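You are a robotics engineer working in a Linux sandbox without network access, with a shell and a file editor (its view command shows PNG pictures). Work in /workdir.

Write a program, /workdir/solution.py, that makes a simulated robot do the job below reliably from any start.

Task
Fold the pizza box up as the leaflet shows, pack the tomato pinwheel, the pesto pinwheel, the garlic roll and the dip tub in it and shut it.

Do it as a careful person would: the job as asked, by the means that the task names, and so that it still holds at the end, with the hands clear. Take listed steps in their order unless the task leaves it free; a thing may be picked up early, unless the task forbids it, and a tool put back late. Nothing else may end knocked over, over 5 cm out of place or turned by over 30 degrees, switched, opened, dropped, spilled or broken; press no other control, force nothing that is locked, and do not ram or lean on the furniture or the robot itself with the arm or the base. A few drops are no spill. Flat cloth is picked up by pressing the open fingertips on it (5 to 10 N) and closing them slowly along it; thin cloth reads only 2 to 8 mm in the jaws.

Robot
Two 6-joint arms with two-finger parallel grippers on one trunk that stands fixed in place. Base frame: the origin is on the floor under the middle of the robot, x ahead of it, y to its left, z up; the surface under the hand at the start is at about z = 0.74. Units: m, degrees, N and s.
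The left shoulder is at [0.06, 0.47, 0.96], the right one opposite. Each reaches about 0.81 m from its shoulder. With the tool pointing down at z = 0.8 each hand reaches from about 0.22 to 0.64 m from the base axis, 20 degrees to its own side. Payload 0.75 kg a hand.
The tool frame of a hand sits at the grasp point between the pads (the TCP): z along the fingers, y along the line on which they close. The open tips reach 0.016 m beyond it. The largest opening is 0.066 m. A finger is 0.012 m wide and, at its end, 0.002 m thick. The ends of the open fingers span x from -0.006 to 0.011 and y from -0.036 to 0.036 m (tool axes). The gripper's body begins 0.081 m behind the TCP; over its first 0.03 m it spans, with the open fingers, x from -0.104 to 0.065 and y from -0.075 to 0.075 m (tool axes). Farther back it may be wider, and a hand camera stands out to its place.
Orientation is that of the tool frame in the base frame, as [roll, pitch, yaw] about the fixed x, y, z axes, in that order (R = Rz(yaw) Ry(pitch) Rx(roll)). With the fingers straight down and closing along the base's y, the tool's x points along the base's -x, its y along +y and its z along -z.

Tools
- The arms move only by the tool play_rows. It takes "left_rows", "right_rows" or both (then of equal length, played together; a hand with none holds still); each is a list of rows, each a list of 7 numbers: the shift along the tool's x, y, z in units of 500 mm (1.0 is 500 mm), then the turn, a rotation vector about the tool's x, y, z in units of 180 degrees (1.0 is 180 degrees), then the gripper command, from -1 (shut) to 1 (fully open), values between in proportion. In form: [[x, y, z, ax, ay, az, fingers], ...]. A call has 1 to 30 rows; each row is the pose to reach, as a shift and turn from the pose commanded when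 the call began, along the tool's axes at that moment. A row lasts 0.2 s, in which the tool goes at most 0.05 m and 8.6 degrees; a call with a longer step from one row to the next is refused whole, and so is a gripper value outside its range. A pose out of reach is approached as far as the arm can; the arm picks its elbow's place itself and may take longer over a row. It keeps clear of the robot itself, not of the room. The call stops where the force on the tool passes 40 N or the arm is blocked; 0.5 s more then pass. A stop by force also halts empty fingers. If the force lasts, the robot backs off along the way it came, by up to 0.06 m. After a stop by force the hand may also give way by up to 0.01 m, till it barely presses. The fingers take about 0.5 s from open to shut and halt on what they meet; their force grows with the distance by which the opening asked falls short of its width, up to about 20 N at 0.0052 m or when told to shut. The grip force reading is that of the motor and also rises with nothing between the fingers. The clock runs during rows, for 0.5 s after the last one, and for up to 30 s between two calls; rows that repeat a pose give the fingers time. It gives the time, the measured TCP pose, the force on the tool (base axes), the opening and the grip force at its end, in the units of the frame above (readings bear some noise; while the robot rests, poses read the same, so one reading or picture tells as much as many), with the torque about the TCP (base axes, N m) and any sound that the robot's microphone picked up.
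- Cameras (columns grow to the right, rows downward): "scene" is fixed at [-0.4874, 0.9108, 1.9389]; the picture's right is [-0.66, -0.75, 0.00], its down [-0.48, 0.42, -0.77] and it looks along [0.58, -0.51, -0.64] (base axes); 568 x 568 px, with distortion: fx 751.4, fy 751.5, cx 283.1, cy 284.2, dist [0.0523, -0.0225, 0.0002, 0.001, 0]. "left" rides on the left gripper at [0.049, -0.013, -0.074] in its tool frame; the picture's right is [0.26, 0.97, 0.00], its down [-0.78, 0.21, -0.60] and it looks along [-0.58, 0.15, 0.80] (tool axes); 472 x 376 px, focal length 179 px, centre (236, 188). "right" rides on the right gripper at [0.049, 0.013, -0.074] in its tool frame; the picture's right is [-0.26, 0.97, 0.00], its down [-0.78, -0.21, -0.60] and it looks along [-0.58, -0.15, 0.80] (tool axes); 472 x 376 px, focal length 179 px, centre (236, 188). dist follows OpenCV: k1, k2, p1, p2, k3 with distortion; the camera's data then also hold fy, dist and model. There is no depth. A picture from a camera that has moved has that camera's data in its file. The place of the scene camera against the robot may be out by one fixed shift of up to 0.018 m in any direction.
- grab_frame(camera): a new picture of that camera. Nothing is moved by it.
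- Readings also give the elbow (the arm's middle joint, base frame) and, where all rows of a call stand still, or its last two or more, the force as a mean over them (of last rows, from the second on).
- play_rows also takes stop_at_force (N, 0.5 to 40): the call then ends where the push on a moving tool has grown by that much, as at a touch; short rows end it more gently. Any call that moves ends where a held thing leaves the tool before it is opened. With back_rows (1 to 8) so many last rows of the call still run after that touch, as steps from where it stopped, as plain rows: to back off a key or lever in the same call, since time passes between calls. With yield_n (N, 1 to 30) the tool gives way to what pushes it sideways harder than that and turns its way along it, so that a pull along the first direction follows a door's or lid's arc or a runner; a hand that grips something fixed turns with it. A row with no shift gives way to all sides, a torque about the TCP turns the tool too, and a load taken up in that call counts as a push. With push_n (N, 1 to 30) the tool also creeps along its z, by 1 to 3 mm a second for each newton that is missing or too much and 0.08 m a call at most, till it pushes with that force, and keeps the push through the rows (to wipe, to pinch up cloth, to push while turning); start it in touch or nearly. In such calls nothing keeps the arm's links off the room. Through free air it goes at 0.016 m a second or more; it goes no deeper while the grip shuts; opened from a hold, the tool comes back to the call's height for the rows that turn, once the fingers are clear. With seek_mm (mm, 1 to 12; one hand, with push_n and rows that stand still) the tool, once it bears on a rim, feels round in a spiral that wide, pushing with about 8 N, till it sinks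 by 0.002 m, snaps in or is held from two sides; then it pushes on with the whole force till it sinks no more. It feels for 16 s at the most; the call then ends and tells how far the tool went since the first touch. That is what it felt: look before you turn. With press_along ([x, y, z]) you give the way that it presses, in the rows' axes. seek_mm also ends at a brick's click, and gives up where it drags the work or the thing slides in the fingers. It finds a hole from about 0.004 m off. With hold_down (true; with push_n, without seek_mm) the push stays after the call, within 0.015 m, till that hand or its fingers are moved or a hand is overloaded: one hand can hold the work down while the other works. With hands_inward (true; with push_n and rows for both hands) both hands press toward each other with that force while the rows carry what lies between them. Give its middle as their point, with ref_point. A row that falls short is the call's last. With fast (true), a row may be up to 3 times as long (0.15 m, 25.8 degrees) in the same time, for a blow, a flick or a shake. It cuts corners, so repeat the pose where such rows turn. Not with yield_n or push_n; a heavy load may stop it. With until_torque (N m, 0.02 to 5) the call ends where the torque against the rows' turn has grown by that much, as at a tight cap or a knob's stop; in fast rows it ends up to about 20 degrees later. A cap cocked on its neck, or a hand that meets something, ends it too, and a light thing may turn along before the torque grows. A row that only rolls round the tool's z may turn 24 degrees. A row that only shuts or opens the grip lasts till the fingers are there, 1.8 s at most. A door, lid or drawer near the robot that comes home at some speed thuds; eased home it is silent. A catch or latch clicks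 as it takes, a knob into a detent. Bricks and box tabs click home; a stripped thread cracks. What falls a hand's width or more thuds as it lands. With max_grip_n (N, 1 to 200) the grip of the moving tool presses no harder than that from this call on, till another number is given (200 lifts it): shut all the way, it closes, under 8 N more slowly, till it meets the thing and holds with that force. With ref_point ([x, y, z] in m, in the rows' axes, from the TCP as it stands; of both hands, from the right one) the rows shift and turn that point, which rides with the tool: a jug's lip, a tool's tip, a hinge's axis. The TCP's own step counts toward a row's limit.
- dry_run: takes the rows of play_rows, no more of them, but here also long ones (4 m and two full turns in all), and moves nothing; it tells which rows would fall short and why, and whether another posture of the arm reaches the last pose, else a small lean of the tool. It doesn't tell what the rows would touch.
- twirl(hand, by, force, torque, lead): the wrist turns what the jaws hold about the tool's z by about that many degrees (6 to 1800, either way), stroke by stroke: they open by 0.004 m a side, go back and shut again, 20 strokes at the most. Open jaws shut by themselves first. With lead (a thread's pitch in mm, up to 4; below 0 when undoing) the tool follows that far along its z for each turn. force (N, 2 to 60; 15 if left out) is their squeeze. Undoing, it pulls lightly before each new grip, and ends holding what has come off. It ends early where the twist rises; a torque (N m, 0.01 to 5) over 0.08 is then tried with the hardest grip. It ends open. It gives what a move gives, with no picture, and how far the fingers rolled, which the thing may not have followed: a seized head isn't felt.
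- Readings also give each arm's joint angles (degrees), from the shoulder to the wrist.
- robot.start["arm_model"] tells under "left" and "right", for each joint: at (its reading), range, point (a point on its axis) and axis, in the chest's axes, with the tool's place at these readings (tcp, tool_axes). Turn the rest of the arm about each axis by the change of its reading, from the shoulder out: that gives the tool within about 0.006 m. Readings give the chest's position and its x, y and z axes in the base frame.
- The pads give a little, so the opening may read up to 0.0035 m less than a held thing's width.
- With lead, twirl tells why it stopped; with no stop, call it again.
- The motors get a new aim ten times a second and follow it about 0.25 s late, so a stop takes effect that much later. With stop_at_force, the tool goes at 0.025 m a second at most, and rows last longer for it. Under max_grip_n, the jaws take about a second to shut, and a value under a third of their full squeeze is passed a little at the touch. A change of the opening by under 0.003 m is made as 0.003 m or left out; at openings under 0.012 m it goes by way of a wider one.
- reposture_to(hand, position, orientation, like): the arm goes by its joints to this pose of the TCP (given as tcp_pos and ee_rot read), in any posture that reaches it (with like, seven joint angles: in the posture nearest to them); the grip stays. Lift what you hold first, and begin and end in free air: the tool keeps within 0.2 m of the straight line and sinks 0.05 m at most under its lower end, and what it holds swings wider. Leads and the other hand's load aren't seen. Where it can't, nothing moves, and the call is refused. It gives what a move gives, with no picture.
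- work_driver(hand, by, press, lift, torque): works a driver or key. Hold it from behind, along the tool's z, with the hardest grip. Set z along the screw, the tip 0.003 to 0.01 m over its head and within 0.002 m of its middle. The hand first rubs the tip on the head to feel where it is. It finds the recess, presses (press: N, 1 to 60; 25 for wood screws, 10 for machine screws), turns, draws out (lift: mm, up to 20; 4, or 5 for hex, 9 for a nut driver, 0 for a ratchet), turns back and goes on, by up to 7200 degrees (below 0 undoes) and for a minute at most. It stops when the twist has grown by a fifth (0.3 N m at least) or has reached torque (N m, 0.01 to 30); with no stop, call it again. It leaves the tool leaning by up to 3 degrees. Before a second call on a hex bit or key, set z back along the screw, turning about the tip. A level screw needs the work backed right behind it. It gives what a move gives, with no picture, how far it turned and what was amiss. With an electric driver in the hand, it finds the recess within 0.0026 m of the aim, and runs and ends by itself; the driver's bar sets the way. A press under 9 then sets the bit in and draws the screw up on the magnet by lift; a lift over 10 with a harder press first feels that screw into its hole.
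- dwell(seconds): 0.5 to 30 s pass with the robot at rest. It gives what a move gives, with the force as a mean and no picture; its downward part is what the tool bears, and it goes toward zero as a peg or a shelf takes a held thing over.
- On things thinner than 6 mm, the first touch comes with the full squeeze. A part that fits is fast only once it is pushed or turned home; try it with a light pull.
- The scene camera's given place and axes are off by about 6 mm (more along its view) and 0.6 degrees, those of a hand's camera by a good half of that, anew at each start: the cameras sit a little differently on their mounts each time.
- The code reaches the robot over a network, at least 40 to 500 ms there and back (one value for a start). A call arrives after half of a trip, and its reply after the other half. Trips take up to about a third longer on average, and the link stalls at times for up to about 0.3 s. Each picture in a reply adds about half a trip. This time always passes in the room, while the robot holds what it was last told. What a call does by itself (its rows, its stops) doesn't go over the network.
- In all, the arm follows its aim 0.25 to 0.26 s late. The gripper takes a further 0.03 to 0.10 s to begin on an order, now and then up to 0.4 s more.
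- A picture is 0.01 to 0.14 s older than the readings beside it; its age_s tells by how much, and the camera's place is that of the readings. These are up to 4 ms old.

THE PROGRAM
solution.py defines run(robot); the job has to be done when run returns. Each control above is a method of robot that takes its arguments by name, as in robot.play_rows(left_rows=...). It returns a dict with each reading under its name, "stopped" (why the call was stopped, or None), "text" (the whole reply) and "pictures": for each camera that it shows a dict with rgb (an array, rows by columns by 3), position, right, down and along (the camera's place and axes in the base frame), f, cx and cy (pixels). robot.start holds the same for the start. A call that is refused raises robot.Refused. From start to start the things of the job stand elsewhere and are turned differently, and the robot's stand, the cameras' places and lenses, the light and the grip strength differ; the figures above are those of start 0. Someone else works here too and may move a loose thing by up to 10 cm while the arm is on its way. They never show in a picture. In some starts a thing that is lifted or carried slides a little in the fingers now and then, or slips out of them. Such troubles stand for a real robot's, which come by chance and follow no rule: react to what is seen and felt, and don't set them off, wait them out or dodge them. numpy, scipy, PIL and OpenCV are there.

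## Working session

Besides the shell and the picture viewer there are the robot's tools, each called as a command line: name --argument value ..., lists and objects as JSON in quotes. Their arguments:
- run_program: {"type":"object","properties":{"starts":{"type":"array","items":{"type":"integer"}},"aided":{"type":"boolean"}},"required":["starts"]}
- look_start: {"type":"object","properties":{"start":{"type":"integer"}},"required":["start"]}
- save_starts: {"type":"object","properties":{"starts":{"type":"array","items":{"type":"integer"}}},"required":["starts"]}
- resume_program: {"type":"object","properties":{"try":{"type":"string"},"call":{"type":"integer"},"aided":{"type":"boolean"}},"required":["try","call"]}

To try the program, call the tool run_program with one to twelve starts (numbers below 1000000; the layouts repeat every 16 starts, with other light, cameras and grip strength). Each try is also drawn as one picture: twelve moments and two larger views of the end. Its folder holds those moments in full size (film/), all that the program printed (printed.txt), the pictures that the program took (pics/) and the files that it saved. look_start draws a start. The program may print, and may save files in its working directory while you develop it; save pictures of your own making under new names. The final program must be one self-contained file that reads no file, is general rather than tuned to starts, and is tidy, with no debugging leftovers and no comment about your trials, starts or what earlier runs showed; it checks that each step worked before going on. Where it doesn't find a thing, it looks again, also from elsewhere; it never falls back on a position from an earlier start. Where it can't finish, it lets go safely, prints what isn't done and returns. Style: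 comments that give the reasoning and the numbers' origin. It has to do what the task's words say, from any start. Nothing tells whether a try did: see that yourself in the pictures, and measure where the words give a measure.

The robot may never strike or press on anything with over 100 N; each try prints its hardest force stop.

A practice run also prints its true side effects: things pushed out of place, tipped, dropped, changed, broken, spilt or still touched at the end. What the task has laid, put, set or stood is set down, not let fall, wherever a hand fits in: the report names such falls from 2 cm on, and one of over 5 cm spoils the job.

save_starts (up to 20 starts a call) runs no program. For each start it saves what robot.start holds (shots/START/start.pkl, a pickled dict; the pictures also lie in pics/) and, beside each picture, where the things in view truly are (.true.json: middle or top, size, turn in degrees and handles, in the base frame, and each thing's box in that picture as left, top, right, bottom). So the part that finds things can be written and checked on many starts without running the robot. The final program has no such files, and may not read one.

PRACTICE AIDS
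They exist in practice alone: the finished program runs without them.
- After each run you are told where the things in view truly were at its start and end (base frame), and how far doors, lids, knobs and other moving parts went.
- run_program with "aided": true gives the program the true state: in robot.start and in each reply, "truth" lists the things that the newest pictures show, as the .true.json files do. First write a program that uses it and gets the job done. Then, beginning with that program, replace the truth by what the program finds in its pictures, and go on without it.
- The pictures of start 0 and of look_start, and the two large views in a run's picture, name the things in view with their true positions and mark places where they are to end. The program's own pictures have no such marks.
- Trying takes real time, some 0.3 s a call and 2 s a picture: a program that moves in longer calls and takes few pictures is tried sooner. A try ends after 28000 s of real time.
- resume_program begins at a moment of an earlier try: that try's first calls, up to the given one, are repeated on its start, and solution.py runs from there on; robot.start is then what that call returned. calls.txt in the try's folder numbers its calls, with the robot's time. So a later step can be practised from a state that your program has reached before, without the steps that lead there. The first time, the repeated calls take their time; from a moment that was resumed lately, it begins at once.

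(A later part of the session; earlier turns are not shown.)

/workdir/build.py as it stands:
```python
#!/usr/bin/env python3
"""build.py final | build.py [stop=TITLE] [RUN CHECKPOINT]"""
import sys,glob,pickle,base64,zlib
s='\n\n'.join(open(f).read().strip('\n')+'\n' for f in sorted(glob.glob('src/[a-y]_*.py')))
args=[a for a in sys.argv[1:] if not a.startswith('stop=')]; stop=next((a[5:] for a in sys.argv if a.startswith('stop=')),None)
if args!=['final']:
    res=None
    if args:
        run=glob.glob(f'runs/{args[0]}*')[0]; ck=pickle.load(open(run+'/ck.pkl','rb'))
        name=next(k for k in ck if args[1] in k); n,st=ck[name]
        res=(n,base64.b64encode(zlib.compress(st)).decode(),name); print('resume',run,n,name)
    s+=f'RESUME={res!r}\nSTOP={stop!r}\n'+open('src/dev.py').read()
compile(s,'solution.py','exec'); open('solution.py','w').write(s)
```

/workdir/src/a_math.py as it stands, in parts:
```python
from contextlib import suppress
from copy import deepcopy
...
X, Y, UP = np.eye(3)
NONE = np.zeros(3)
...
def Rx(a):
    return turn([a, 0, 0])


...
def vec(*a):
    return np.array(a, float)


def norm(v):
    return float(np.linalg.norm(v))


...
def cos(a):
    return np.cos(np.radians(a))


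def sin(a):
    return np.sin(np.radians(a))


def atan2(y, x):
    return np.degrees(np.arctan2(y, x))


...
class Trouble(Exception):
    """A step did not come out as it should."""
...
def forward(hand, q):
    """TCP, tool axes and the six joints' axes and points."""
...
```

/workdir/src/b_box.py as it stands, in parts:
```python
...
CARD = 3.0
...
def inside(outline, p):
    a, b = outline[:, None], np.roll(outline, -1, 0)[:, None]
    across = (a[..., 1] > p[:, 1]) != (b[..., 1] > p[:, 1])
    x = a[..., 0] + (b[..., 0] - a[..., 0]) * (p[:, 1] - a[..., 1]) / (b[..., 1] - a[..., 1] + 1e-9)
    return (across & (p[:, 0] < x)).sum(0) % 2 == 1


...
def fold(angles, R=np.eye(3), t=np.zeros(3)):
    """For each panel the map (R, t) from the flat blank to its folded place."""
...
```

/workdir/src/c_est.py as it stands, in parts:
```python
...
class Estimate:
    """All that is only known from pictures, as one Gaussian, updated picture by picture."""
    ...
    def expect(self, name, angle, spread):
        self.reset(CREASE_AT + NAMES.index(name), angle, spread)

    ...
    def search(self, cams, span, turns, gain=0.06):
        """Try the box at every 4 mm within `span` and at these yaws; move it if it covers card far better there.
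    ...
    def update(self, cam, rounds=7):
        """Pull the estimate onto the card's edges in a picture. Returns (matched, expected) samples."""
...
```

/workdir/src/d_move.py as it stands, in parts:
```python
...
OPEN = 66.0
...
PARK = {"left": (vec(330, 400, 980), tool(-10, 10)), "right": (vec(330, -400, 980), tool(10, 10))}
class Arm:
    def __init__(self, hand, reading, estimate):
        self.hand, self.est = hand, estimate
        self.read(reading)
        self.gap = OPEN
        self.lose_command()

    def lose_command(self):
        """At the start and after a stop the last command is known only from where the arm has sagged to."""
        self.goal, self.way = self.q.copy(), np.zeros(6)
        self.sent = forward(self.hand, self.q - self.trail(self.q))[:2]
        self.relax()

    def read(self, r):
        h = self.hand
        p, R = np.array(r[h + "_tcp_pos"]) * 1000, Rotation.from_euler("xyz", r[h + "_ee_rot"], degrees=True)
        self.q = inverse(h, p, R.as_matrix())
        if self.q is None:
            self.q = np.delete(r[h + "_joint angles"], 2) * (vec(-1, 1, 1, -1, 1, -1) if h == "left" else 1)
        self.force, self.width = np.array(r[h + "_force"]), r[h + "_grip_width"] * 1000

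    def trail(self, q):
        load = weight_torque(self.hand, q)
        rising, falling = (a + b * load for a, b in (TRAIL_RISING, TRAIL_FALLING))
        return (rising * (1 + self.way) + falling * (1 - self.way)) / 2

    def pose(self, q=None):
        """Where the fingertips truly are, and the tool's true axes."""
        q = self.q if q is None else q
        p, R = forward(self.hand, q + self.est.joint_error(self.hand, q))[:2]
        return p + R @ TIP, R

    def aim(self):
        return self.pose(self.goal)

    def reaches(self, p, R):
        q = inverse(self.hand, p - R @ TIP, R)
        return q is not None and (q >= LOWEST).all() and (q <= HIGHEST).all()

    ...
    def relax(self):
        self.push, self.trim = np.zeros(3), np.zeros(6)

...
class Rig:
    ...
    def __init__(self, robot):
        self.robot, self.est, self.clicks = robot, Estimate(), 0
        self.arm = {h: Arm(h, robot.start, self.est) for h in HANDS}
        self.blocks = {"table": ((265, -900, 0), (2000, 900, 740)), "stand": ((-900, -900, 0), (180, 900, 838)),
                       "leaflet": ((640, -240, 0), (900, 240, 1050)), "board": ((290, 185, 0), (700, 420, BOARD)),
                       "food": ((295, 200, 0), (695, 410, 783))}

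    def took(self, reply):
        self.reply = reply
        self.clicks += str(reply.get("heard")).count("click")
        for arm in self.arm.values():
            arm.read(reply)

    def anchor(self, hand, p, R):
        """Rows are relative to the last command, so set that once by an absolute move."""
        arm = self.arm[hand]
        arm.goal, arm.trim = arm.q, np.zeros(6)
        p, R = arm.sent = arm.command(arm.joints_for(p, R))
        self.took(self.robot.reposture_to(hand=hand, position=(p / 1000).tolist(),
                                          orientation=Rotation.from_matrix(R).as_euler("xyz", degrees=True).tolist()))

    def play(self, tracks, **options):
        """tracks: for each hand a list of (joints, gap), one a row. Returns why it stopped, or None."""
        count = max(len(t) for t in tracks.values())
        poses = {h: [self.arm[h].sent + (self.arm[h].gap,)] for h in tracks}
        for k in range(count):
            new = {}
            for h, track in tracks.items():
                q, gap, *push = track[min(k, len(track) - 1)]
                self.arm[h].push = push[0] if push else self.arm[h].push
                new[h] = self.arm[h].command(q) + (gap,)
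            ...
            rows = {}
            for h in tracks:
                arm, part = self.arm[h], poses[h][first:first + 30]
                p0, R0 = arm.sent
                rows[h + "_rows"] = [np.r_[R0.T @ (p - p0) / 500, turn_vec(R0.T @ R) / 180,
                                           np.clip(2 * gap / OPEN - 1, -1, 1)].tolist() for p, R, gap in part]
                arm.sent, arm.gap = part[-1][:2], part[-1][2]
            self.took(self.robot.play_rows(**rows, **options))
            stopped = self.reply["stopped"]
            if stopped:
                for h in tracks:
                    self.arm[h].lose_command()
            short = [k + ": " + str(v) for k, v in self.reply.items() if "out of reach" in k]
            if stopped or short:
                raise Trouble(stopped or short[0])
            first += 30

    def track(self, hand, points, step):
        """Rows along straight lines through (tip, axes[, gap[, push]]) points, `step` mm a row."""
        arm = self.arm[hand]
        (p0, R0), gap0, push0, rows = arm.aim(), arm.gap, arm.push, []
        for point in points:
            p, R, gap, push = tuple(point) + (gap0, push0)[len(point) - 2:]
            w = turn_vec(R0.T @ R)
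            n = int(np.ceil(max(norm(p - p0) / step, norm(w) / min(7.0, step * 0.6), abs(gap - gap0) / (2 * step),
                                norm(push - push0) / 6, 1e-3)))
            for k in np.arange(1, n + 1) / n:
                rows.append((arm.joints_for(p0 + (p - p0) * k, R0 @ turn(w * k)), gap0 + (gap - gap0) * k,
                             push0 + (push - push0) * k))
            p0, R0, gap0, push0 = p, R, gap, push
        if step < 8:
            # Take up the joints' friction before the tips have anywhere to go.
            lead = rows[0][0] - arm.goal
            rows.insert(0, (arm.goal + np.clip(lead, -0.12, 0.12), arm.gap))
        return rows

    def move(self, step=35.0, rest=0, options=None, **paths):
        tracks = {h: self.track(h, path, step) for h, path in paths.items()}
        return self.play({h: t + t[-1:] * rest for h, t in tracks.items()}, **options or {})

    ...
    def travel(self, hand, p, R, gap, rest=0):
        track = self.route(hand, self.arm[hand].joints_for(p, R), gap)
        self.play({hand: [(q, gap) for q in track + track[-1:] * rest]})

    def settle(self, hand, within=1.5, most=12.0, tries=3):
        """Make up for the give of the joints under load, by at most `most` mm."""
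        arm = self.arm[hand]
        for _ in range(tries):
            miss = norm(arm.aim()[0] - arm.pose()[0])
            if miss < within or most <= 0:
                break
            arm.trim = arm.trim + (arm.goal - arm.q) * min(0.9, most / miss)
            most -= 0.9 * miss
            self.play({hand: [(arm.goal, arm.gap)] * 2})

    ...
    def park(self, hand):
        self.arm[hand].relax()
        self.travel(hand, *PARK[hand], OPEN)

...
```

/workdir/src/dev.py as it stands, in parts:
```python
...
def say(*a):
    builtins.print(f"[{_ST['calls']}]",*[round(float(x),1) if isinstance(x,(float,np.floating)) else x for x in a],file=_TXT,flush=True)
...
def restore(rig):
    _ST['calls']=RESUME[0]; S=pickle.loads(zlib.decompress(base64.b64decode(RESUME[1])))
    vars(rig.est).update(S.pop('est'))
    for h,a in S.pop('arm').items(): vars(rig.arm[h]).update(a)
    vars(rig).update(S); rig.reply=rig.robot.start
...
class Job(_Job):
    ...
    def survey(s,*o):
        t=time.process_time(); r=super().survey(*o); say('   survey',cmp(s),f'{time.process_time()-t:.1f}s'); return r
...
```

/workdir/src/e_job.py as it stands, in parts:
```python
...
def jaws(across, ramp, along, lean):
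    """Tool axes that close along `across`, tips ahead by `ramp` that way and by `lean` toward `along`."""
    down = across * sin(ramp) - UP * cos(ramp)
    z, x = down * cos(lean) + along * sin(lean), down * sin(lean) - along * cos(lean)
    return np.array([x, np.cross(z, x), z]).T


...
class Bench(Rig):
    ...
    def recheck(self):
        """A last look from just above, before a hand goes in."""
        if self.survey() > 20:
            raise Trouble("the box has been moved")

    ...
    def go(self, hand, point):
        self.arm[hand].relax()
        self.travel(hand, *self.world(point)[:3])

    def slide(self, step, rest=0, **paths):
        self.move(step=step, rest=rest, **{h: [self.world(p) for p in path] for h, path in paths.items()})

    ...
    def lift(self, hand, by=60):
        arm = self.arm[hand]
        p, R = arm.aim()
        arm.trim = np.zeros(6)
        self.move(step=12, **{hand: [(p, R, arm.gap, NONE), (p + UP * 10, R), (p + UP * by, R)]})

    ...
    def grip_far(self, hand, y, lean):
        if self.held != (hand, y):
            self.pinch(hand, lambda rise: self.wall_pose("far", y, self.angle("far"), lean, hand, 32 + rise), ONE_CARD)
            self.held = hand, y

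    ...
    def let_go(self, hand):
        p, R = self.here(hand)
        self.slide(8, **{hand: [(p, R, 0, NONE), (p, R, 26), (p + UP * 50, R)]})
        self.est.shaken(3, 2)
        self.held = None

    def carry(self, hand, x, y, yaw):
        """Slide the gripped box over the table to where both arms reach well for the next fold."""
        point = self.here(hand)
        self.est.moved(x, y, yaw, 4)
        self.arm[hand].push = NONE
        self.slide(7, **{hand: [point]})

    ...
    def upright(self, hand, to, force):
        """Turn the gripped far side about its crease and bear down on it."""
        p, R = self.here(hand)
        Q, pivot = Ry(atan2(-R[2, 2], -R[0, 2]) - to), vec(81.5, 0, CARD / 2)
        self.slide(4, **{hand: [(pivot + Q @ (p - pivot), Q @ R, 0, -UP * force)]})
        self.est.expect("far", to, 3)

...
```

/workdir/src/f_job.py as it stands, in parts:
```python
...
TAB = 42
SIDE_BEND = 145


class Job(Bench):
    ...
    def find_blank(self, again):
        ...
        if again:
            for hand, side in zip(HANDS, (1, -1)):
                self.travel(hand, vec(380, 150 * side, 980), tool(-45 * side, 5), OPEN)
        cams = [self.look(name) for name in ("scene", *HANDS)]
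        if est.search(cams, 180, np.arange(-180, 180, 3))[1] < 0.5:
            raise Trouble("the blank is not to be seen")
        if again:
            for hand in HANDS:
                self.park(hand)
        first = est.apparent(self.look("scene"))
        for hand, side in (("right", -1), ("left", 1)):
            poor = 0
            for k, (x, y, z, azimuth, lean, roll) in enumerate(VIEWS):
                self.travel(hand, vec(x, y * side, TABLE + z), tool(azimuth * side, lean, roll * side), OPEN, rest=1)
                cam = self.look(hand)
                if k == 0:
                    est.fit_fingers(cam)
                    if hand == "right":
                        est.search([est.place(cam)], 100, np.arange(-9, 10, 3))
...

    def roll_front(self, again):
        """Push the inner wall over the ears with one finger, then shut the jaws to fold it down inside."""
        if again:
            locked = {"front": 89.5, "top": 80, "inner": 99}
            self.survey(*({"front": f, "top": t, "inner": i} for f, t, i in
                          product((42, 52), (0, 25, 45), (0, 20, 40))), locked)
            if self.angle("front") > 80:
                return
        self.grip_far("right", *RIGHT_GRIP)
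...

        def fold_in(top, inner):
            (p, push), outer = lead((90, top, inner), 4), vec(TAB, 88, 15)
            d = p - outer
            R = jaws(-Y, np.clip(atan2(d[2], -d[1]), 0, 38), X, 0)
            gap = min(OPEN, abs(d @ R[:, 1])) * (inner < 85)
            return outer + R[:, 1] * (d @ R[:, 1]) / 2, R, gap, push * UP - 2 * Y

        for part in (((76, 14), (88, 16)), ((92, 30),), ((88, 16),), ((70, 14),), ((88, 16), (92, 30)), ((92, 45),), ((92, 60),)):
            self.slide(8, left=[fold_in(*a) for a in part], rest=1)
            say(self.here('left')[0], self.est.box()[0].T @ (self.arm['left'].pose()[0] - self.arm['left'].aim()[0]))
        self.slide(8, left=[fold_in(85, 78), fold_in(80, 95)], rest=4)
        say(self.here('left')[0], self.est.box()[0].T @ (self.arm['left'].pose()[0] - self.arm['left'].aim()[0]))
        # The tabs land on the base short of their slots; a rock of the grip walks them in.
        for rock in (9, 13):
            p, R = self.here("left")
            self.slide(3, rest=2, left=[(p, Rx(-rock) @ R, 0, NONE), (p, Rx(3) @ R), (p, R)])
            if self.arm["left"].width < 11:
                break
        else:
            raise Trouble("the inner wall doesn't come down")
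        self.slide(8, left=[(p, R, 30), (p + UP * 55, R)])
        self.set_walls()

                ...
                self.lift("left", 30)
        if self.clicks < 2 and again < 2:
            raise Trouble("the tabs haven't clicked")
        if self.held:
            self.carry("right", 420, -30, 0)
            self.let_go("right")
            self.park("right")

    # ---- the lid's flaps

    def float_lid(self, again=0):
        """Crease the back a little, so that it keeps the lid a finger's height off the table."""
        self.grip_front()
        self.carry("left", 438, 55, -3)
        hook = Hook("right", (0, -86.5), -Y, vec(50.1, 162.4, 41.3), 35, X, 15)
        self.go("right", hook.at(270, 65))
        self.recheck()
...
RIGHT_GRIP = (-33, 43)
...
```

```bash
cd /workdir; cat runs/045*/log.txt | cut -c1-200
```

```text
[191] carry<roll_front r8 w=1.8 F=14 pizza=[383,-83,744,15] tomat=[357,265,764,0] pesto=[417,329,764,0] garli=[477,265,767,0] dipt=[535,330,767,0] far=88 fbe=93 ffe=84 nbe=93 front=40 near=71 
[192] upright<roll_front r3 w=1.8 F=8  
[193] survey<survey nfe=79 
[195]    survey est [382.9 -88.4  14.8] err [ 0.9 -3.4 -0.2]  1.2s
[196] roll_front l5 w=65.8 F=9  
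[197] roll_front l30 w=65.7 F=10 ffe=88 inner=3 front=72 top=3 nfe=82 
[198] roll_front l20 w=65.8 F=13 inner=13 front=91 top=61 near=77 nfe=114 
[199] roll_front l5 w=54.9 F=16 pizza=[382,-87,741,15] ffe=91 top=84 near=92 nfe=118 
[199] [42.  64.2 30. ] [ 0.4 -0.7  3.5]
[200] roll_front l4 w=48.0 F=25 inner=20 top=80 
[200] [42.  66.2 23.9] [ 2.  -4.9 14. ]
[201] roll_front l4 w=56.0 F=10 inner=16 front=86 top=84 nfe=110 
[201] [42.  64.2 30. ] [ 0.6 -1.2  3.8]
[202] roll_front l3 w=65.1 F=9 inner=13 top=80 near=87 nfe=104 
[202] [42.  62.2 35.1] [-0.3  0.6 -0.8]
[203] roll_front l6 w=47.5 F=12 inner=20 front=90 top=97 near=90 nfe=92 
[203] [42.  66.2 23.9] [-0.7 -2.6  1.5]
[204] roll_front l3 w=38.9 F=12 inner=34 
[204] [42.  69.2 19.7] [-0.6 -3.9  1.9]
[205] roll_front l3 w=29.6 F=6 inner=48 !! stopped in row 3 (left hand): the held thing left the tool; the commanded pose is now the measured one ['stopped in row 3 (left hand): the held thing left th
[205] PRINT rolling the front wall: stopped in row 3 (left hand): the held thing left the tool; the commanded pose is now the measured one
[206] withdraw<withdraw l12 w=49.7 F=5 ffe=87 inner=22 front=52 top=55 near=73 nfe=79 
[207] withdraw<withdraw r14 w=21.6 F=6 far=78 fbe=90 ffe=78 
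[208] park<withdraw r20 w=66.0 F=7  
[209] anchor<withdraw  
[210] park<withdraw l24 w=65.7 F=7  
[211] anchor<withdraw  
[214]    survey est [383.6 -91.4  14.8] err [ 1.6 -2.4 -0.2] top=44/55 inner=38/22 far=89/78 ffe=82/78 0.9s
[215] pinch<grip_far r22 w=38.0 F=10  
[218]    survey est [383.2 -91.6  14.9] err [ 1.2 -2.6 -0.1] top=43/55 inner=37/22 far=89/78 ffe=82/78 0.7s
[219] pinch<grip_far r12 w=1.8 F=11 far=89 ffe=86 
[220] carry<roll_front r3 w=1.8 F=12  
[221] upright<roll_front r3 w=2.0 F=11  
[224]    survey est [383.7 -87.7  15.6] err [ 0.7 -2.7 -0.4] top=42/55 inner=36/22 ffe=82/87 0.7s
[225] roll_front l14 w=65.7 F=8  
[226] roll_front l30 w=65.7 F=10 ffe=89 front=81 top=58 nfe=105 
[227] roll_front l7 w=65.8 F=13 inner=28 front=91 top=65 near=86 nfe=125 
[228] roll_front l4 w=56.9 F=14 ffe=98 top=69 near=92 
[228] [42.  64.2 30.1] [-0.2 -1.7  3.2]
[229] roll_front l4 w=48.5 F=21 ffe=92 inner=45 top=58 
[229] [42.  66.2 23.9] [ 0.6 -4.8 12.8]
[230] roll_front l4 w=56.0 F=11 ffe=89 inner=34 front=84 top=72 nfe=110 
[230] [42.  64.2 30.1] [ 0.6 -0.5  2.7]
[231] roll_front l3 w=65.8 F=10 inner=32 front=80 near=87 nfe=103 
[231] [42.  62.2 35.1] [-1.5  1.6 -3. ]
[232] roll_front l6 w=46.5 F=4 inner=57 top=67 near=92 nfe=96 !! stopped in row 6 (left hand): the held thing left the tool; the commanded pose is now the measured one ['stopped in row 6 (left hand): 
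[232] PRINT rolling the front wall: stopped in row 6 (left hand): the held thing left the tool; the commanded pose is now the measured one
[233] withdraw<withdraw l12 w=65.7 F=5 inner=27 front=52 top=56 near=73 nfe=79 
[234] withdraw<withdraw r13 w=22.2 F=5 far=78 ffe=79 
[235] park<withdraw r20 w=65.8 F=7  
[236] anchor<withdraw  
[237] park<withdraw l19 w=65.7 F=6  
[238] anchor<withdraw  
[241]    survey est [384.6 -91.7  15.5] err [ 0.6 -2.7 -0.5] top=45/56 inner=39/27 far=88/78 1.0s
[242] pinch<grip_far r22 w=37.8 F=11  
[245]    survey est [384.5 -91.8  15.5] err [ 0.5 -2.8 -0.5] top=44/56 inner=38/27 far=88/78 0.8s
[246] pinch<grip_far r12 w=1.8 F=6 far=88 ffe=85 
[247] carry<roll_front r2 w=1.8 F=10  
[248] upright<roll_front r3 w=1.8 F=11  
[251]    survey est [384.1 -86.   15.3] err [ 1.1 -2.  -0.7] front=53/50 top=44/55 inner=37/27 ffe=81/87 0.9s
[252] roll_front l14 w=65.7 F=8  
[253] roll_front l30 w=65.8 F=11 far=90 ffe=89 front=81 nfe=107 
[254] roll_front l7 w=65.9 F=11 ffe=92 inner=32 front=91 top=60 near=85 nfe=126 
[255] roll_front l4 w=57.5 F=4  !! stopped in row 4 (left hand): the held thing left the tool; the commanded pose is now the measured one ['stopped in row 4 (left hand): the held thing left the tool; 
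[255] PRINT rolling the front wall: stopped in row 4 (left hand): the held thing left the tool; the commanded pose is now the measured one
[256] withdraw<withdraw l13 w=65.8 F=5 ffe=87 inner=27 front=52 top=55 near=73 nfe=79 
[257] withdraw<withdraw r14 w=21.3 F=5 far=78 ffe=79 
[258] park<withdraw l18 w=65.8 F=7  
[259] anchor<withdraw  
[260] park<withdraw r20 w=65.9 F=7  
[261] anchor<withdraw  
[264]    survey est [384.  -89.2  15.4] err [ 0.  -3.2  0.4] top=45/55 inner=39/27 far=89/78 1.0s
[265] pinch<grip_far r22 w=38.0 F=11  
[268]    survey est [383.8 -89.3  15.5] err [-0.2 -3.3  0.5] top=44/55 inner=38/27 far=89/78 0.7s
[269] pinch<grip_far r12 w=2.0 F=5 far=89 ffe=86 
[270] carry<roll_front r2 w=1.8 F=13  
[271] upright<roll_front r3 w=1.8 F=12  
[274]    survey est [384.8 -86.4  15.2] err [ 0.8 -2.4  0.2] front=53/50 top=44/55 inner=37/27 ffe=82/87 0.7s
[275] roll_front l14 w=65.8 F=7  
[276] roll_front l30 w=65.9 F=10 ffe=89 front=80 nfe=106 
[277] roll_front l7 w=66.0 F=13 ffe=94 inner=32 front=91 top=60 near=85 nfe=126 
[278] roll_front l4 w=56.6 F=14 ffe=109 inner=35 top=63 near=90 nfe=129 
[278] [42.  64.2 30.1] [-0.3 -2.   4.3]
[279] roll_front l4 w=48.2 F=25 pizza=[386,-88,741,15] ffe=101 inner=47 top=56 
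[279] [42.  66.2 23.9] [ 0.8 -5.5 13.8]
[280] roll_front l4 w=56.3 F=12 ffe=89 inner=38 front=86 top=65 nfe=121 
[280] [42.  64.2 30.1] [ 0.6 -1.4  4.3]
[281] roll_front l3 w=65.4 F=9 front=82 near=87 nfe=112 
[281] [42.  62.2 35.1] [-0.9  1.6 -2.1]
[282] roll_front l6 w=47.8 F=4 inner=62 front=87 top=54 near=92 nfe=107 !! stopped in row 6 (left hand): the held thing left the tool; the commanded pose is now the measured one ['stopped in row 6 (le
[282] PRINT rolling the front wall: stopped in row 6 (left hand): the held thing left the tool; the commanded pose is now the measured one
```

```bash
cd /workdir; export OMP_NUM_THREADS=1; python3 - <<'EOF'
s=open('src/f_job.py').read()
a=s.index('        for part in (((76, 14)'); b=s.index('        self.slide(8, left=[(p, R, 30), (p + UP * 55, R)])')
s=s[:a]+'''        # The near ear is pushed inward and props the inner wall up. It slips back when the hand eases off.
        arm = self.arm["left"]
        for _ in range(4):
            self.slide(8, rest=1, left=[fold_in(76, 14), fold_in(88, 16), fold_in(92, 32)])
            say('lag', arm.lag())
            if arm.lag() < 7:
                break
            self.slide(8, rest=1, left=[fold_in(88, 16), fold_in(70, 14)])
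        self.slide(8, left=[fold_in(92, 45), fold_in(92, 60), fold_in(85, 78)])
        # The tabs land on the base short of their slots; a rock of the grip walks them in.
        p, R = fold_in(80, 95)[:2]
        for rock in (9, 13, 13, 13):
            with suppress(Trouble):
                self.slide(8, rest=4, left=[(p, R, min(arm.gap, 25) or arm.width + 12), (p, R, 0, NONE)])
                say('lag', arm.lag())
                self.slide(3, rest=2, left=[(p, Rx(-rock) @ R, 0, NONE), (p, Rx(3) @ R), (p, R)])
                say('lag', arm.lag())
            if arm.width < 11 and arm.lag() < 7:
                break
        else:
            raise Trouble("the inner wall doesn't come down")
'''+s[b:]
open('src/f_job.py','w').write(s)
s=open('src/d_move.py').read()
a=s.index('    def lose_command'); b=s.index('    def read(self')
s=s[:a]+'''    def lose_command(self):
        """At the start and after a stop the last command is known only from where the arm has sagged to."""
        self.sent, self.adrift = forward(self.hand, self.q - self.trail(self.q))[:2], True

    def halt(self):
        self.goal, self.way = self.q.copy(), np.zeros(6)
        self.lose_command()
        self.relax()

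'''+s[b:]
s=s.replace('''        self.gap = OPEN
        self.lose_command()
''','''        self.gap = OPEN
        self.halt()
''')
s=s.replace('''    def reaches(self, p, R):''','''    def lag(self):
        return norm(self.aim()[0] - self.pose()[0])

    def reaches(self, p, R):''')
s=s.replace("miss = norm(arm.aim()[0] - arm.pose()[0])","miss = arm.lag()")
a=s.index('    def anchor(self'); b=s.index('    def play(self')
s=s[:a]+'''    def anchor(self, hand):
        """Rows are relative to the last command, so where that is in doubt it is set by an absolute move."""
        arm = self.arm[hand]
        p, R = arm.sent
        self.took(self.robot.reposture_to(hand=hand, position=(p / 1000).tolist(), like=self.reply[hand + "_joint angles"],
                                          orientation=Rotation.from_matrix(R).as_euler("xyz", degrees=True).tolist()))
        arm.adrift = False

'''+s[b:]
a=s.index('            stopped = self.reply["stopped"]'); b=s.index('    def track(self')
s=s[:a]+'''            stopped = self.reply["stopped"] or next((k for k in self.reply if "out of reach" in k), None)
            brush = re.search(r"row (\\d+) \\((\\w+) hand\\): the held thing left", stopped or "")
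            if brush and poses[brush[2]][first + int(brush[1]) - 1][2] > 0:
                # Card between open fingers passes for a held thing; nothing is lost, so go on from there.
                for h in tracks:
                    self.arm[h].lose_command()
                first += max(1, int(brush[1]) - 1)
            elif stopped:
                for h in tracks:
                    self.arm[h].halt()
                raise Trouble(stopped)
            else:
                first += 30

'''+s[b:]
s=s.replace('''        self.play({hand: [(q, gap) for q in track + track[-1:] * rest]})
''','''        self.play({hand: [(q, gap) for q in track + track[-1:] * rest]})
        if self.arm[hand].adrift:
            self.anchor(hand)
''')
s=s.replace('''            self.park(hand)
            self.anchor(hand, *PARK[hand])
''','''            self.park(hand)
''')
s=s.replace('one a row. Returns why it stopped, or None."""','one a row."""').replace("self.robot, self.est, self.clicks = robot, Estimate(), 0","self.robot, self.reply, self.est, self.clicks = robot, robot.start, Estimate(), 0")
s=s.replace("        return self.play({h: t + t[-1:] * rest","        self.play({h: t + t[-1:] * rest")
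open('src/d_move.py','w').write(s)
s=open('src/a_math.py').read()
s=s.replace("from contextlib import","import re\nfrom contextlib import",1)
open('src/a_math.py','w').write(s)
s=open('src/dev.py').read()
s=s.replace("vars(rig.arm[h]).update(a)","vars(rig.arm[h]).update({'adrift':False}|a)")
open('src/dev.py','w').write(s)
EOF
grep -h -o "'out of reach[^']*'[^]]*" runs/*/log.txt | head -3;  grep -h "out of reach" runs/*/log.txt | head -3 | cut -c1-400; python3 build.py 'stop=floating' 043 'raising'
```

```text
<run_path>.Trouble: right hand out of reach, approached as far as the arm can: row 17 (row 17: the arm would meet the robot's body; short by 0.004 m and 1.0 degrees)
[76] 75 -50 right hand out of reach, approached as far as the arm can: row 12 (row 12: joint 4 at its end (1 is at the shoulder); short by 0.004 m and 3.0 degrees)
[78] 75 0 right hand out of reach, approached as far as the arm can: row 11 (row 11: joint 4, 6 at its end (1 is at the shoulder); short by 0.001 m and 4.0 degrees)
resume runs/043_start16 190 raising the front wall
```

resume_program --try "043_start16" --call 190 --aided true

```text
start 16: the program ran to its end; ended at 514 s after 49 calls; force stops 0; side effects: none; picture: runs/046_start16/film.png
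truly, at the start (base frame, m): pizza box middle [0.477, -0.007, 0.741], turned -158.0 degrees; tomato pinwheel middle [0.357, 0.265, 0.764], turned -60.0 degrees; pizza box inside top [0.478, -0.008, 0.743], turned -158.0 degrees; pesto pinwheel middle [0.417, 0.329, 0.764], turned 70.0 degrees; garlic roll middle [0.477, 0.265, 0.767], turned -90.0 degrees; dip tub middle [0.535, 0.33, 0.767], turned -90.0 degrees; pizza box right front ear middle [0.336, 0.057, 0.741], turned to -0.0 degrees (shut 90.0, open 0.0); pizza box right side middle [0.379, -0.047, 0.741], turned to 0.0 degrees (shut 90.0, open 0.0); pizza box front wall middle [0.435, 0.097, 0.741], turned to -0.0 degrees (shut 90.0, open 0.0); pizza box wall top middle [0.424, 0.123, 0.741], turned to -0.0 degrees (shut 90.0, open 0.0); serving board middle [0.445, 0.297, 0.746], turned -90.0 degrees; pizza box inner wall middle [0.414, 0.149, 0.741], turned to 0.0 degrees (shut 90.0, open 0.0); pizza box right back ear middle [0.421, -0.15, 0.741], turned to 0.0 degrees (shut 90.0, open 0.0); pizza box back wall middle [0.52, -0.11, 0.741], turned to -0.0 degrees (shut 90.0, open 0.0); pizza box left front ear middle [0.534, 0.138, 0.741], turned to -0.0 degrees (shut 90.0, open 0.0); pizza box left side middle [0.576, 0.033, 0.741], turned to 0.0 degrees (shut 90.0, open 0.0)
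truly, at the end (base frame, m): pizza box middle [0.438, 0.06, 0.741], turned 177.0 degrees; tomato pinwheel middle [0.357, 0.265, 0.764], turned -60.0 degrees; pizza box inside top [0.438, 0.058, 0.743], turned 177.0 degrees; pesto pinwheel middle [0.417, 0.329, 0.764], turned 70.0 degrees; garlic roll middle [0.477, 0.265, 0.767], turned -90.0 degrees; dip tub middle [0.535, 0.33, 0.767], turned -90.0 degrees; pizza box wall top middle [0.442, 0.143, 0.792], turned to 77.1 degrees (shut 90.0, open 0.0); pizza box inner wall middle [0.441, 0.14, 0.768], turned to 101.9 degrees (shut 90.0, open 0.0); pizza box front wall middle [0.442, 0.147, 0.767], turned to 89.6 degrees (shut 90.0, open 0.0); pizza box lid flap middle [0.422, -0.257, 0.779], turned to 1.4 degrees (shut 90.0, open 0.0); pizza box right front ear middle [0.389, 0.146, 0.767], turned to 89.6 degrees (shut 90.0, open 0.0); pizza box left front ear middle [0.494, 0.141, 0.767], turned to 89.6 degrees (shut 90.0, open 0.0); pizza box right side middle [0.356, 0.064, 0.767], turned to 88.7 degrees (shut 90.0, open 0.0); pizza box left side middle [0.519, 0.056, 0.767], turned to 89.7 degrees (shut 90.0, open 0.0); pizza box lid middle [0.427, -0.156, 0.763], turned to -0.6 degrees (shut 90.0, open 0.0); serving board middle [0.445, 0.297, 0.746], turned -90.0 degrees
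truly, parts that move: pizza box right front ear turns from 90 (shut) to 0 (open) degrees: -0 at the start, -0 to 116.7 on the way, 89.6 at the end; pizza box right side turns from 90 (shut) to 0 (open) degrees: 0 at the start, 0 to 91.6 on the way, 88.7 at the end; pizza box front wall turns from 90 (shut) to 0 (open) degrees: -0 at the start, -0 to 90.6 on the way, 89.6 at the end; pizza box wall top turns from 90 (shut) to 0 (open) degrees: -0 at the start, -0 to 97.8 on the way, 77.1 at the end; pizza box inner wall turns from 90 (shut) to 0 (open) degrees: 0 at the start, 0 to 110.2 on the way, 101.9 at the end; pizza box right back ear turns from 90 (shut) to 0 (open) degrees: 0 at the start, 0 to 92.5 on the way, 92.4 at the end; pizza box back wall turns from 90 (shut) to 0 (open) degrees: -0 at the start, -1 to 0.8 on the way, -0.1 at the end; pizza box left front ear turns from 90 (shut) to 0 (open) degrees: -0 at the start, -0 to 90.8 on the way, 89.6 at the end
[212] rolling the front wall: the inner wall doesn't come down
```

```bash
cd /workdir; cat runs/046*/log.txt | cut -c1-200 | head -70
```

```text
[191] carry<roll_front r8 w=1.8 F=14 pizza=[383,-83,744,15] tomat=[357,265,764,0] garli=[477,265,767,0] dipt=[535,330,767,0] far=88 fbe=93 ffe=84 front=40 near=71 nfe=79 
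[192] upright<roll_front r3 w=1.8 F=7  
[193] survey<survey pesto=[417,329,764,0] 
[195]    survey est [383.1 -87.7  14.8] err [ 1.1 -2.7 -0.2]  1.1s
[196] roll_front l5 w=65.8 F=9  
[197] roll_front l30 w=65.7 F=10 ffe=88 inner=3 front=72 top=3 nfe=82 
[198] roll_front l20 w=65.9 F=12 inner=13 front=91 top=60 near=77 nfe=114 
[199] roll_front l8 w=47.6 F=24 pizza=[384,-89,741,15] inner=19 top=80 near=92 nfe=117 
[199] lag 16.0
[200] roll_front l6 w=65.3 F=9 inner=14 front=88 near=87 nfe=105 
[201] roll_front l7 w=44.6 F=7 inner=20 front=90 top=97 near=91 nfe=93 !! stopped in row 6 (left hand): the held thing left the tool; the commanded pose is now the measured one ['stopped in row 6 (lef
[202] roll_front l2 w=44.5 F=6  
[202] lag 3.8
[203] roll_front l5 w=21.2 F=4 inner=58 nfe=90 !! stopped in row 5 (left hand): the held thing left the tool; the commanded pose is now the measured one ['stopped in row 5 (left hand): the held thing 
[204] roll_front l1 w=21.5 F=19  
[205] roll_front l7 w=18.5 F=16 inner=63 
[205] lag 11.4
[206] roll_front l18 w=8.2 F=19 inner=110 top=70 near=88 
[206] lag 11.4
[207] roll_front l8 w=8.3 F=10 inner=108 top=73 
[207] lag 12.8
[208] roll_front l22 w=8.5 F=18 inner=101 top=79 !! None ['heard: click, click'] click, click
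[208] lag 11.1
[209] roll_front l8 w=8.5 F=16  
[209] lag 11.4
[210] roll_front l22 w=8.3 F=17  
[210] lag 10.1
[211] roll_front l8 w=8.3 F=9  
[211] lag 10.6
[212] roll_front l22 w=8.3 F=19  
[212] lag 8.8
[212] PRINT rolling the front wall: the inner wall doesn't come down
[213] withdraw<withdraw l14 w=28.1 F=5  
[214] withdraw<withdraw r13 w=21.8 F=4  
[215] park<withdraw l25 w=66.0 F=7  
[216] anchor<park  
[217] park<withdraw r20 w=66.0 F=7  
[218] survey<survey nbe=92 
[220]    survey est [386.  -91.4  14.5] err [ 1.  -2.4 -0.5] top=80/77 inner=99/102 ffe=78/90 near=72/89 nfe=78/90 0.8s
[220] == done rolling the front wall t 472.4 front=90 top=77 inner=102 far=90 ffe=90 fbe=93 near=89 nfe=90 nbe=92
[220] == done locking the tabs t 472.4 front=90 top=77 inner=102 far=90 ffe=90 fbe=93 near=89 nfe=90 nbe=92
[221] pinch<grip_front l24 w=38.0 F=13  
[224]    survey est [384.7 -91.6  14.7] err [-0.3 -2.6 -0.3] top=80/77 inner=99/102 0.6s
[225] pinch<grip_front l12 w=8.3 F=10  
[226] carry<float_lid l26 w=8.3 F=10 pizza=[438,59,743,-3] 
[227] float_lid r13 w=66.0 F=4  
[230]    survey est [437.7  55.1  -2.7] err [-0.3 -3.9  0.3] inner=99/103 0.6s
[231] pitch<float_lid l4 w=8.3 F=10 pizza=[438,60,753,-3] 
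[232] get_under<float_lid r12 w=66.0 F=8  
[233] pitch<float_lid l4 w=8.3 F=10 pizza=[437,61,741,-3] 
[234] float_lid r21 w=66.0 F=6 lid=14 
[235] float_lid r27 w=66.0 F=4 lid=-1 
[236] let_go<float_lid l10 w=25.7 F=5  
[239]    survey est [437.   55.9  -2.8] err [-1.  -4.1  0.2] back=9/-0 0.7s
[239] == done floating the lid t 513.1 front=90 top=77 inner=102 far=90 ffe=90 fbe=93 near=89 nfe=90 nbe=92
```

```bash
cd /workdir; export OMP_NUM_THREADS=1; python3 - <<'EOF'
s=open('src/f_job.py').read()
a=s.index('    def roll_front'); b=s.index("    # ---- the lid's flaps")
s=s[:a]+'''    def front_is_locked(self):
        """Look at the front wall. Only with its tabs in the slots does it stand upright by itself."""
        states = [(89.5, 80, 99), (42, 0, 0), (52, 30, 10), (52, 55, 25), (52, 45, 50), (52, 32, 70)]
        self.survey(*(dict(zip(FRONT, angles)) for angles in states[::1 if self.clicks else -1]))
        return self.angle("front") > 80

    def on_inner(self, angles, force, depth=9):
        """A point on the inner wall's outside, `depth` from its edge, and the push square to it."""
        R, t = fold(dict(zip(FRONT, angles)))["inner"]
        return R @ vec(TAB, 192 - depth, -CARD / 2) + t, R[:, 2] * force

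    def roll_front(self, again):
        """Push the inner wall over the ears with one finger, then shut the jaws to fold it down inside."""
        if again and self.front_is_locked():
            return
        self.grip_far("right", *RIGHT_GRIP)
        self.carry("right", 385, -85, 15)
        self.upright("right", 90, 10)
        self.recheck()
        arm, now, R = self.arm["left"], vec(*map(self.angle, FRONT)), jaws(-Y, 35, X, 0)
        behind = (Y * cos(35) - UP * sin(35)) * OPEN / 2
        first = self.on_inner(now, 0, 14)[0] + behind
        self.go("left", (first + vec(0, 45, 60), R, OPEN))
        path = [(first + vec(0, 30, 15), R), (first + vec(0, 20, 0), R)]
        for *angles, force in ((60, 4, 4, 1), (75, 5, 5, 1.5), (91, 8, 8, 2), (91, 25, 12, 3), (91, 45, 13, 3), (91, 62, 14, 3)):
            p, push = self.on_inner(np.maximum(angles, now), force)
            path.append((p + behind, R, OPEN, push))
        self.slide(5, left=path)

        def fold_in(top, inner):
            """One fingertip on the inner wall, the other at the foot of the outer one."""
            (p, push), outer = self.on_inner((90, top, max(inner, now[1] + now[2] - top)), 4), vec(TAB, 88, 15)
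            R = jaws(-Y, np.clip(atan2(p[2] - outer[2], outer[1] - p[1]), 0, 38), X, 0)
            gap = (p - outer) @ R[:, 1]
            return outer + R[:, 1] * gap / 2, R, min(OPEN, abs(gap)), push * UP - 2 * Y

        # The near ear is pushed inward at first and props the inner wall up. It slips back when the hand eases off.
        for _ in range(4):
            self.slide(8, rest=1, left=[fold_in(76, 14), fold_in(88, 16), fold_in(92, 32)])
            if arm.lag() < 7:
                break
            self.slide(8, rest=1, left=[fold_in(88, 16), fold_in(70, 14)])
        self.slide(8, left=[fold_in(92, 45), fold_in(92, 60), fold_in(85, 78)])
        # The tabs land on the base short of their slots; rocking the shut jaws walks them in till both click.
        p, R, _, _ = fold_in(80, 95)
        for rock in (10, 13, 15, 15, 15):
            with suppress(Trouble):
                self.slide(8, rest=4, left=[(p, R, max(arm.gap, arm.width + 10)), (p, R, 0, NONE)])
                self.slide(4, rest=2, left=[(p, Rx(-rock) @ R), (p, Rx(3) @ R), (p, R)])
            if self.clicks >= 2:
                break
        self.slide(8, left=[(p, R, 30), (p + UP * 65, R)])
        if not self.front_is_locked():
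            raise Trouble("the front wall has sprung back")

    def lock_front(self, again):
        """A tab that has not clicked yet is pressed home from the top of the wall."""
        for name, angle in (*zip(FRONT, (89.5, 80, 99)), ("near", 89), ("far", 89), ("far front ear", 90), ("near front ear", 90)):
            self.est.expect(name, angle, 0.5)
        R = jaws(X, 15, -Y, -4)
        for x, y in ((0, 80), (-TAB, 78), (TAB, 82), (0, 77)):
            if self.clicks < 2:
                self.go("left", (vec(x, y, 72), R, 0))
                self.slide(4, rest=3, left=[(vec(x, y, 54), R), (vec(x, y, 54), R, 0, -20 * UP)])
                self.lift("left", 30)
        if self.clicks < 2 and again < 2:
            raise Trouble("the tabs haven't clicked")
        if self.held:
            self.carry("right", 420, -30, 0)
            self.let_go("right")
            self.park("right")

'''+s[b:]
s=s.replace("SIDE_BEND = 145\n",'FRONT = ("front", "top", "inner")\n# Bent any farther, a side would force its ears against the panels beside them.\nSIDE_BEND = 145\n')
open('src/f_job.py','w').write(s)
EOF
python3 build.py 043 'raising'
```

```text
resume runs/043_start16 190 raising the front wall
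```

resume_program --try "043_start16" --call 190 --aided true

```text
start 16: the program ran to its end; ended at 816 s after 203 calls; force stops 0; side effects: none; picture: runs/047_start16/film.png
truly, at the start (base frame, m): pizza box middle [0.477, -0.007, 0.741], turned -158.0 degrees; tomato pinwheel middle [0.357, 0.265, 0.764], turned -60.0 degrees; pizza box inside top [0.478, -0.008, 0.743], turned -158.0 degrees; pesto pinwheel middle [0.417, 0.329, 0.764], turned 70.0 degrees; garlic roll middle [0.477, 0.265, 0.767], turned -90.0 degrees; dip tub middle [0.535, 0.33, 0.767], turned -90.0 degrees; pizza box right front ear middle [0.336, 0.057, 0.741], turned to -0.0 degrees (shut 90.0, open 0.0); pizza box right side middle [0.379, -0.047, 0.741], turned to 0.0 degrees (shut 90.0, open 0.0); pizza box front wall middle [0.435, 0.097, 0.741], turned to -0.0 degrees (shut 90.0, open 0.0); pizza box wall top middle [0.424, 0.123, 0.741], turned to -0.0 degrees (shut 90.0, open 0.0); serving board middle [0.445, 0.297, 0.746], turned -90.0 degrees; pizza box inner wall middle [0.414, 0.149, 0.741], turned to 0.0 degrees (shut 90.0, open 0.0); pizza box right back ear middle [0.421, -0.15, 0.741], turned to 0.0 degrees (shut 90.0, open 0.0); pizza box back wall middle [0.52, -0.11, 0.741], turned to -0.0 degrees (shut 90.0, open 0.0); pizza box left front ear middle [0.534, 0.138, 0.741], turned to -0.0 degrees (shut 90.0, open 0.0); pizza box left side middle [0.576, 0.033, 0.741], turned to 0.0 degrees (shut 90.0, open 0.0)
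truly, at the end (base frame, m): pizza box middle [0.396, -0.035, 0.741], turned -175.0 degrees; pizza box inside top [0.396, -0.037, 0.743], turned -175.0 degrees; serving board middle [0.445, 0.297, 0.746], turned -90.0 degrees; pizza box back wall middle [0.403, -0.121, 0.767], turned to 90.0 degrees (shut 90.0, open 0.0); pizza box wall top middle [0.388, 0.048, 0.792], turned to 78.9 degrees (shut 90.0, open 0.0); pizza box lid middle [0.396, -0.04, 0.788], turned to 92.2 degrees (shut 90.0, open 0.0); pizza box right lid wing middle [0.321, -0.044, 0.769], turned to 96.2 degrees (shut 90.0, open 0.0); pizza box front wall middle [0.388, 0.052, 0.767], turned to 89.5 degrees (shut 90.0, open 0.0); pizza box right side middle [0.314, -0.042, 0.767], turned to 89.6 degrees (shut 90.0, open 0.0); pizza box inner wall middle [0.389, 0.045, 0.768], turned to 100.1 degrees (shut 90.0, open 0.0)
truly, parts that move: pizza box right front ear turns from 90 (shut) to 0 (open) degrees: -0 at the start, -0 to 119.6 on the way, 89.6 at the end; pizza box right side turns from 90 (shut) to 0 (open) degrees: 0 at the start, 0 to 91.6 on the way, 89.6 at the end; pizza box front wall turns from 90 (shut) to 0 (open) degrees: -0 at the start, -0 to 90.6 on the way, 89.5 at the end; pizza box wall top turns from 90 (shut) to 0 (open) degrees: -0 at the start, -0 to 96.5 on the way, 78.9 at the end; pizza box inner wall turns from 90 (shut) to 0 (open) degrees: 0 at the start, 0 to 111.3 on the way, 100.1 at the end; pizza box right back ear turns from 90 (shut) to 0 (open) degrees: 0 at the start, 0 to 92.5 on the way, 90.1 at the end; pizza box back wall turns from 90 (shut) to 0 (open) degrees: -0 at the start, -0.7 to 90.5 on the way, 90 at the end; pizza box left front ear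 turns from 90 (shut) to 0 (open) degrees: -0 at the start, -0 to 92.3 on the way, 89.6 at the end
[393] The box is folded, packed and shut.
```

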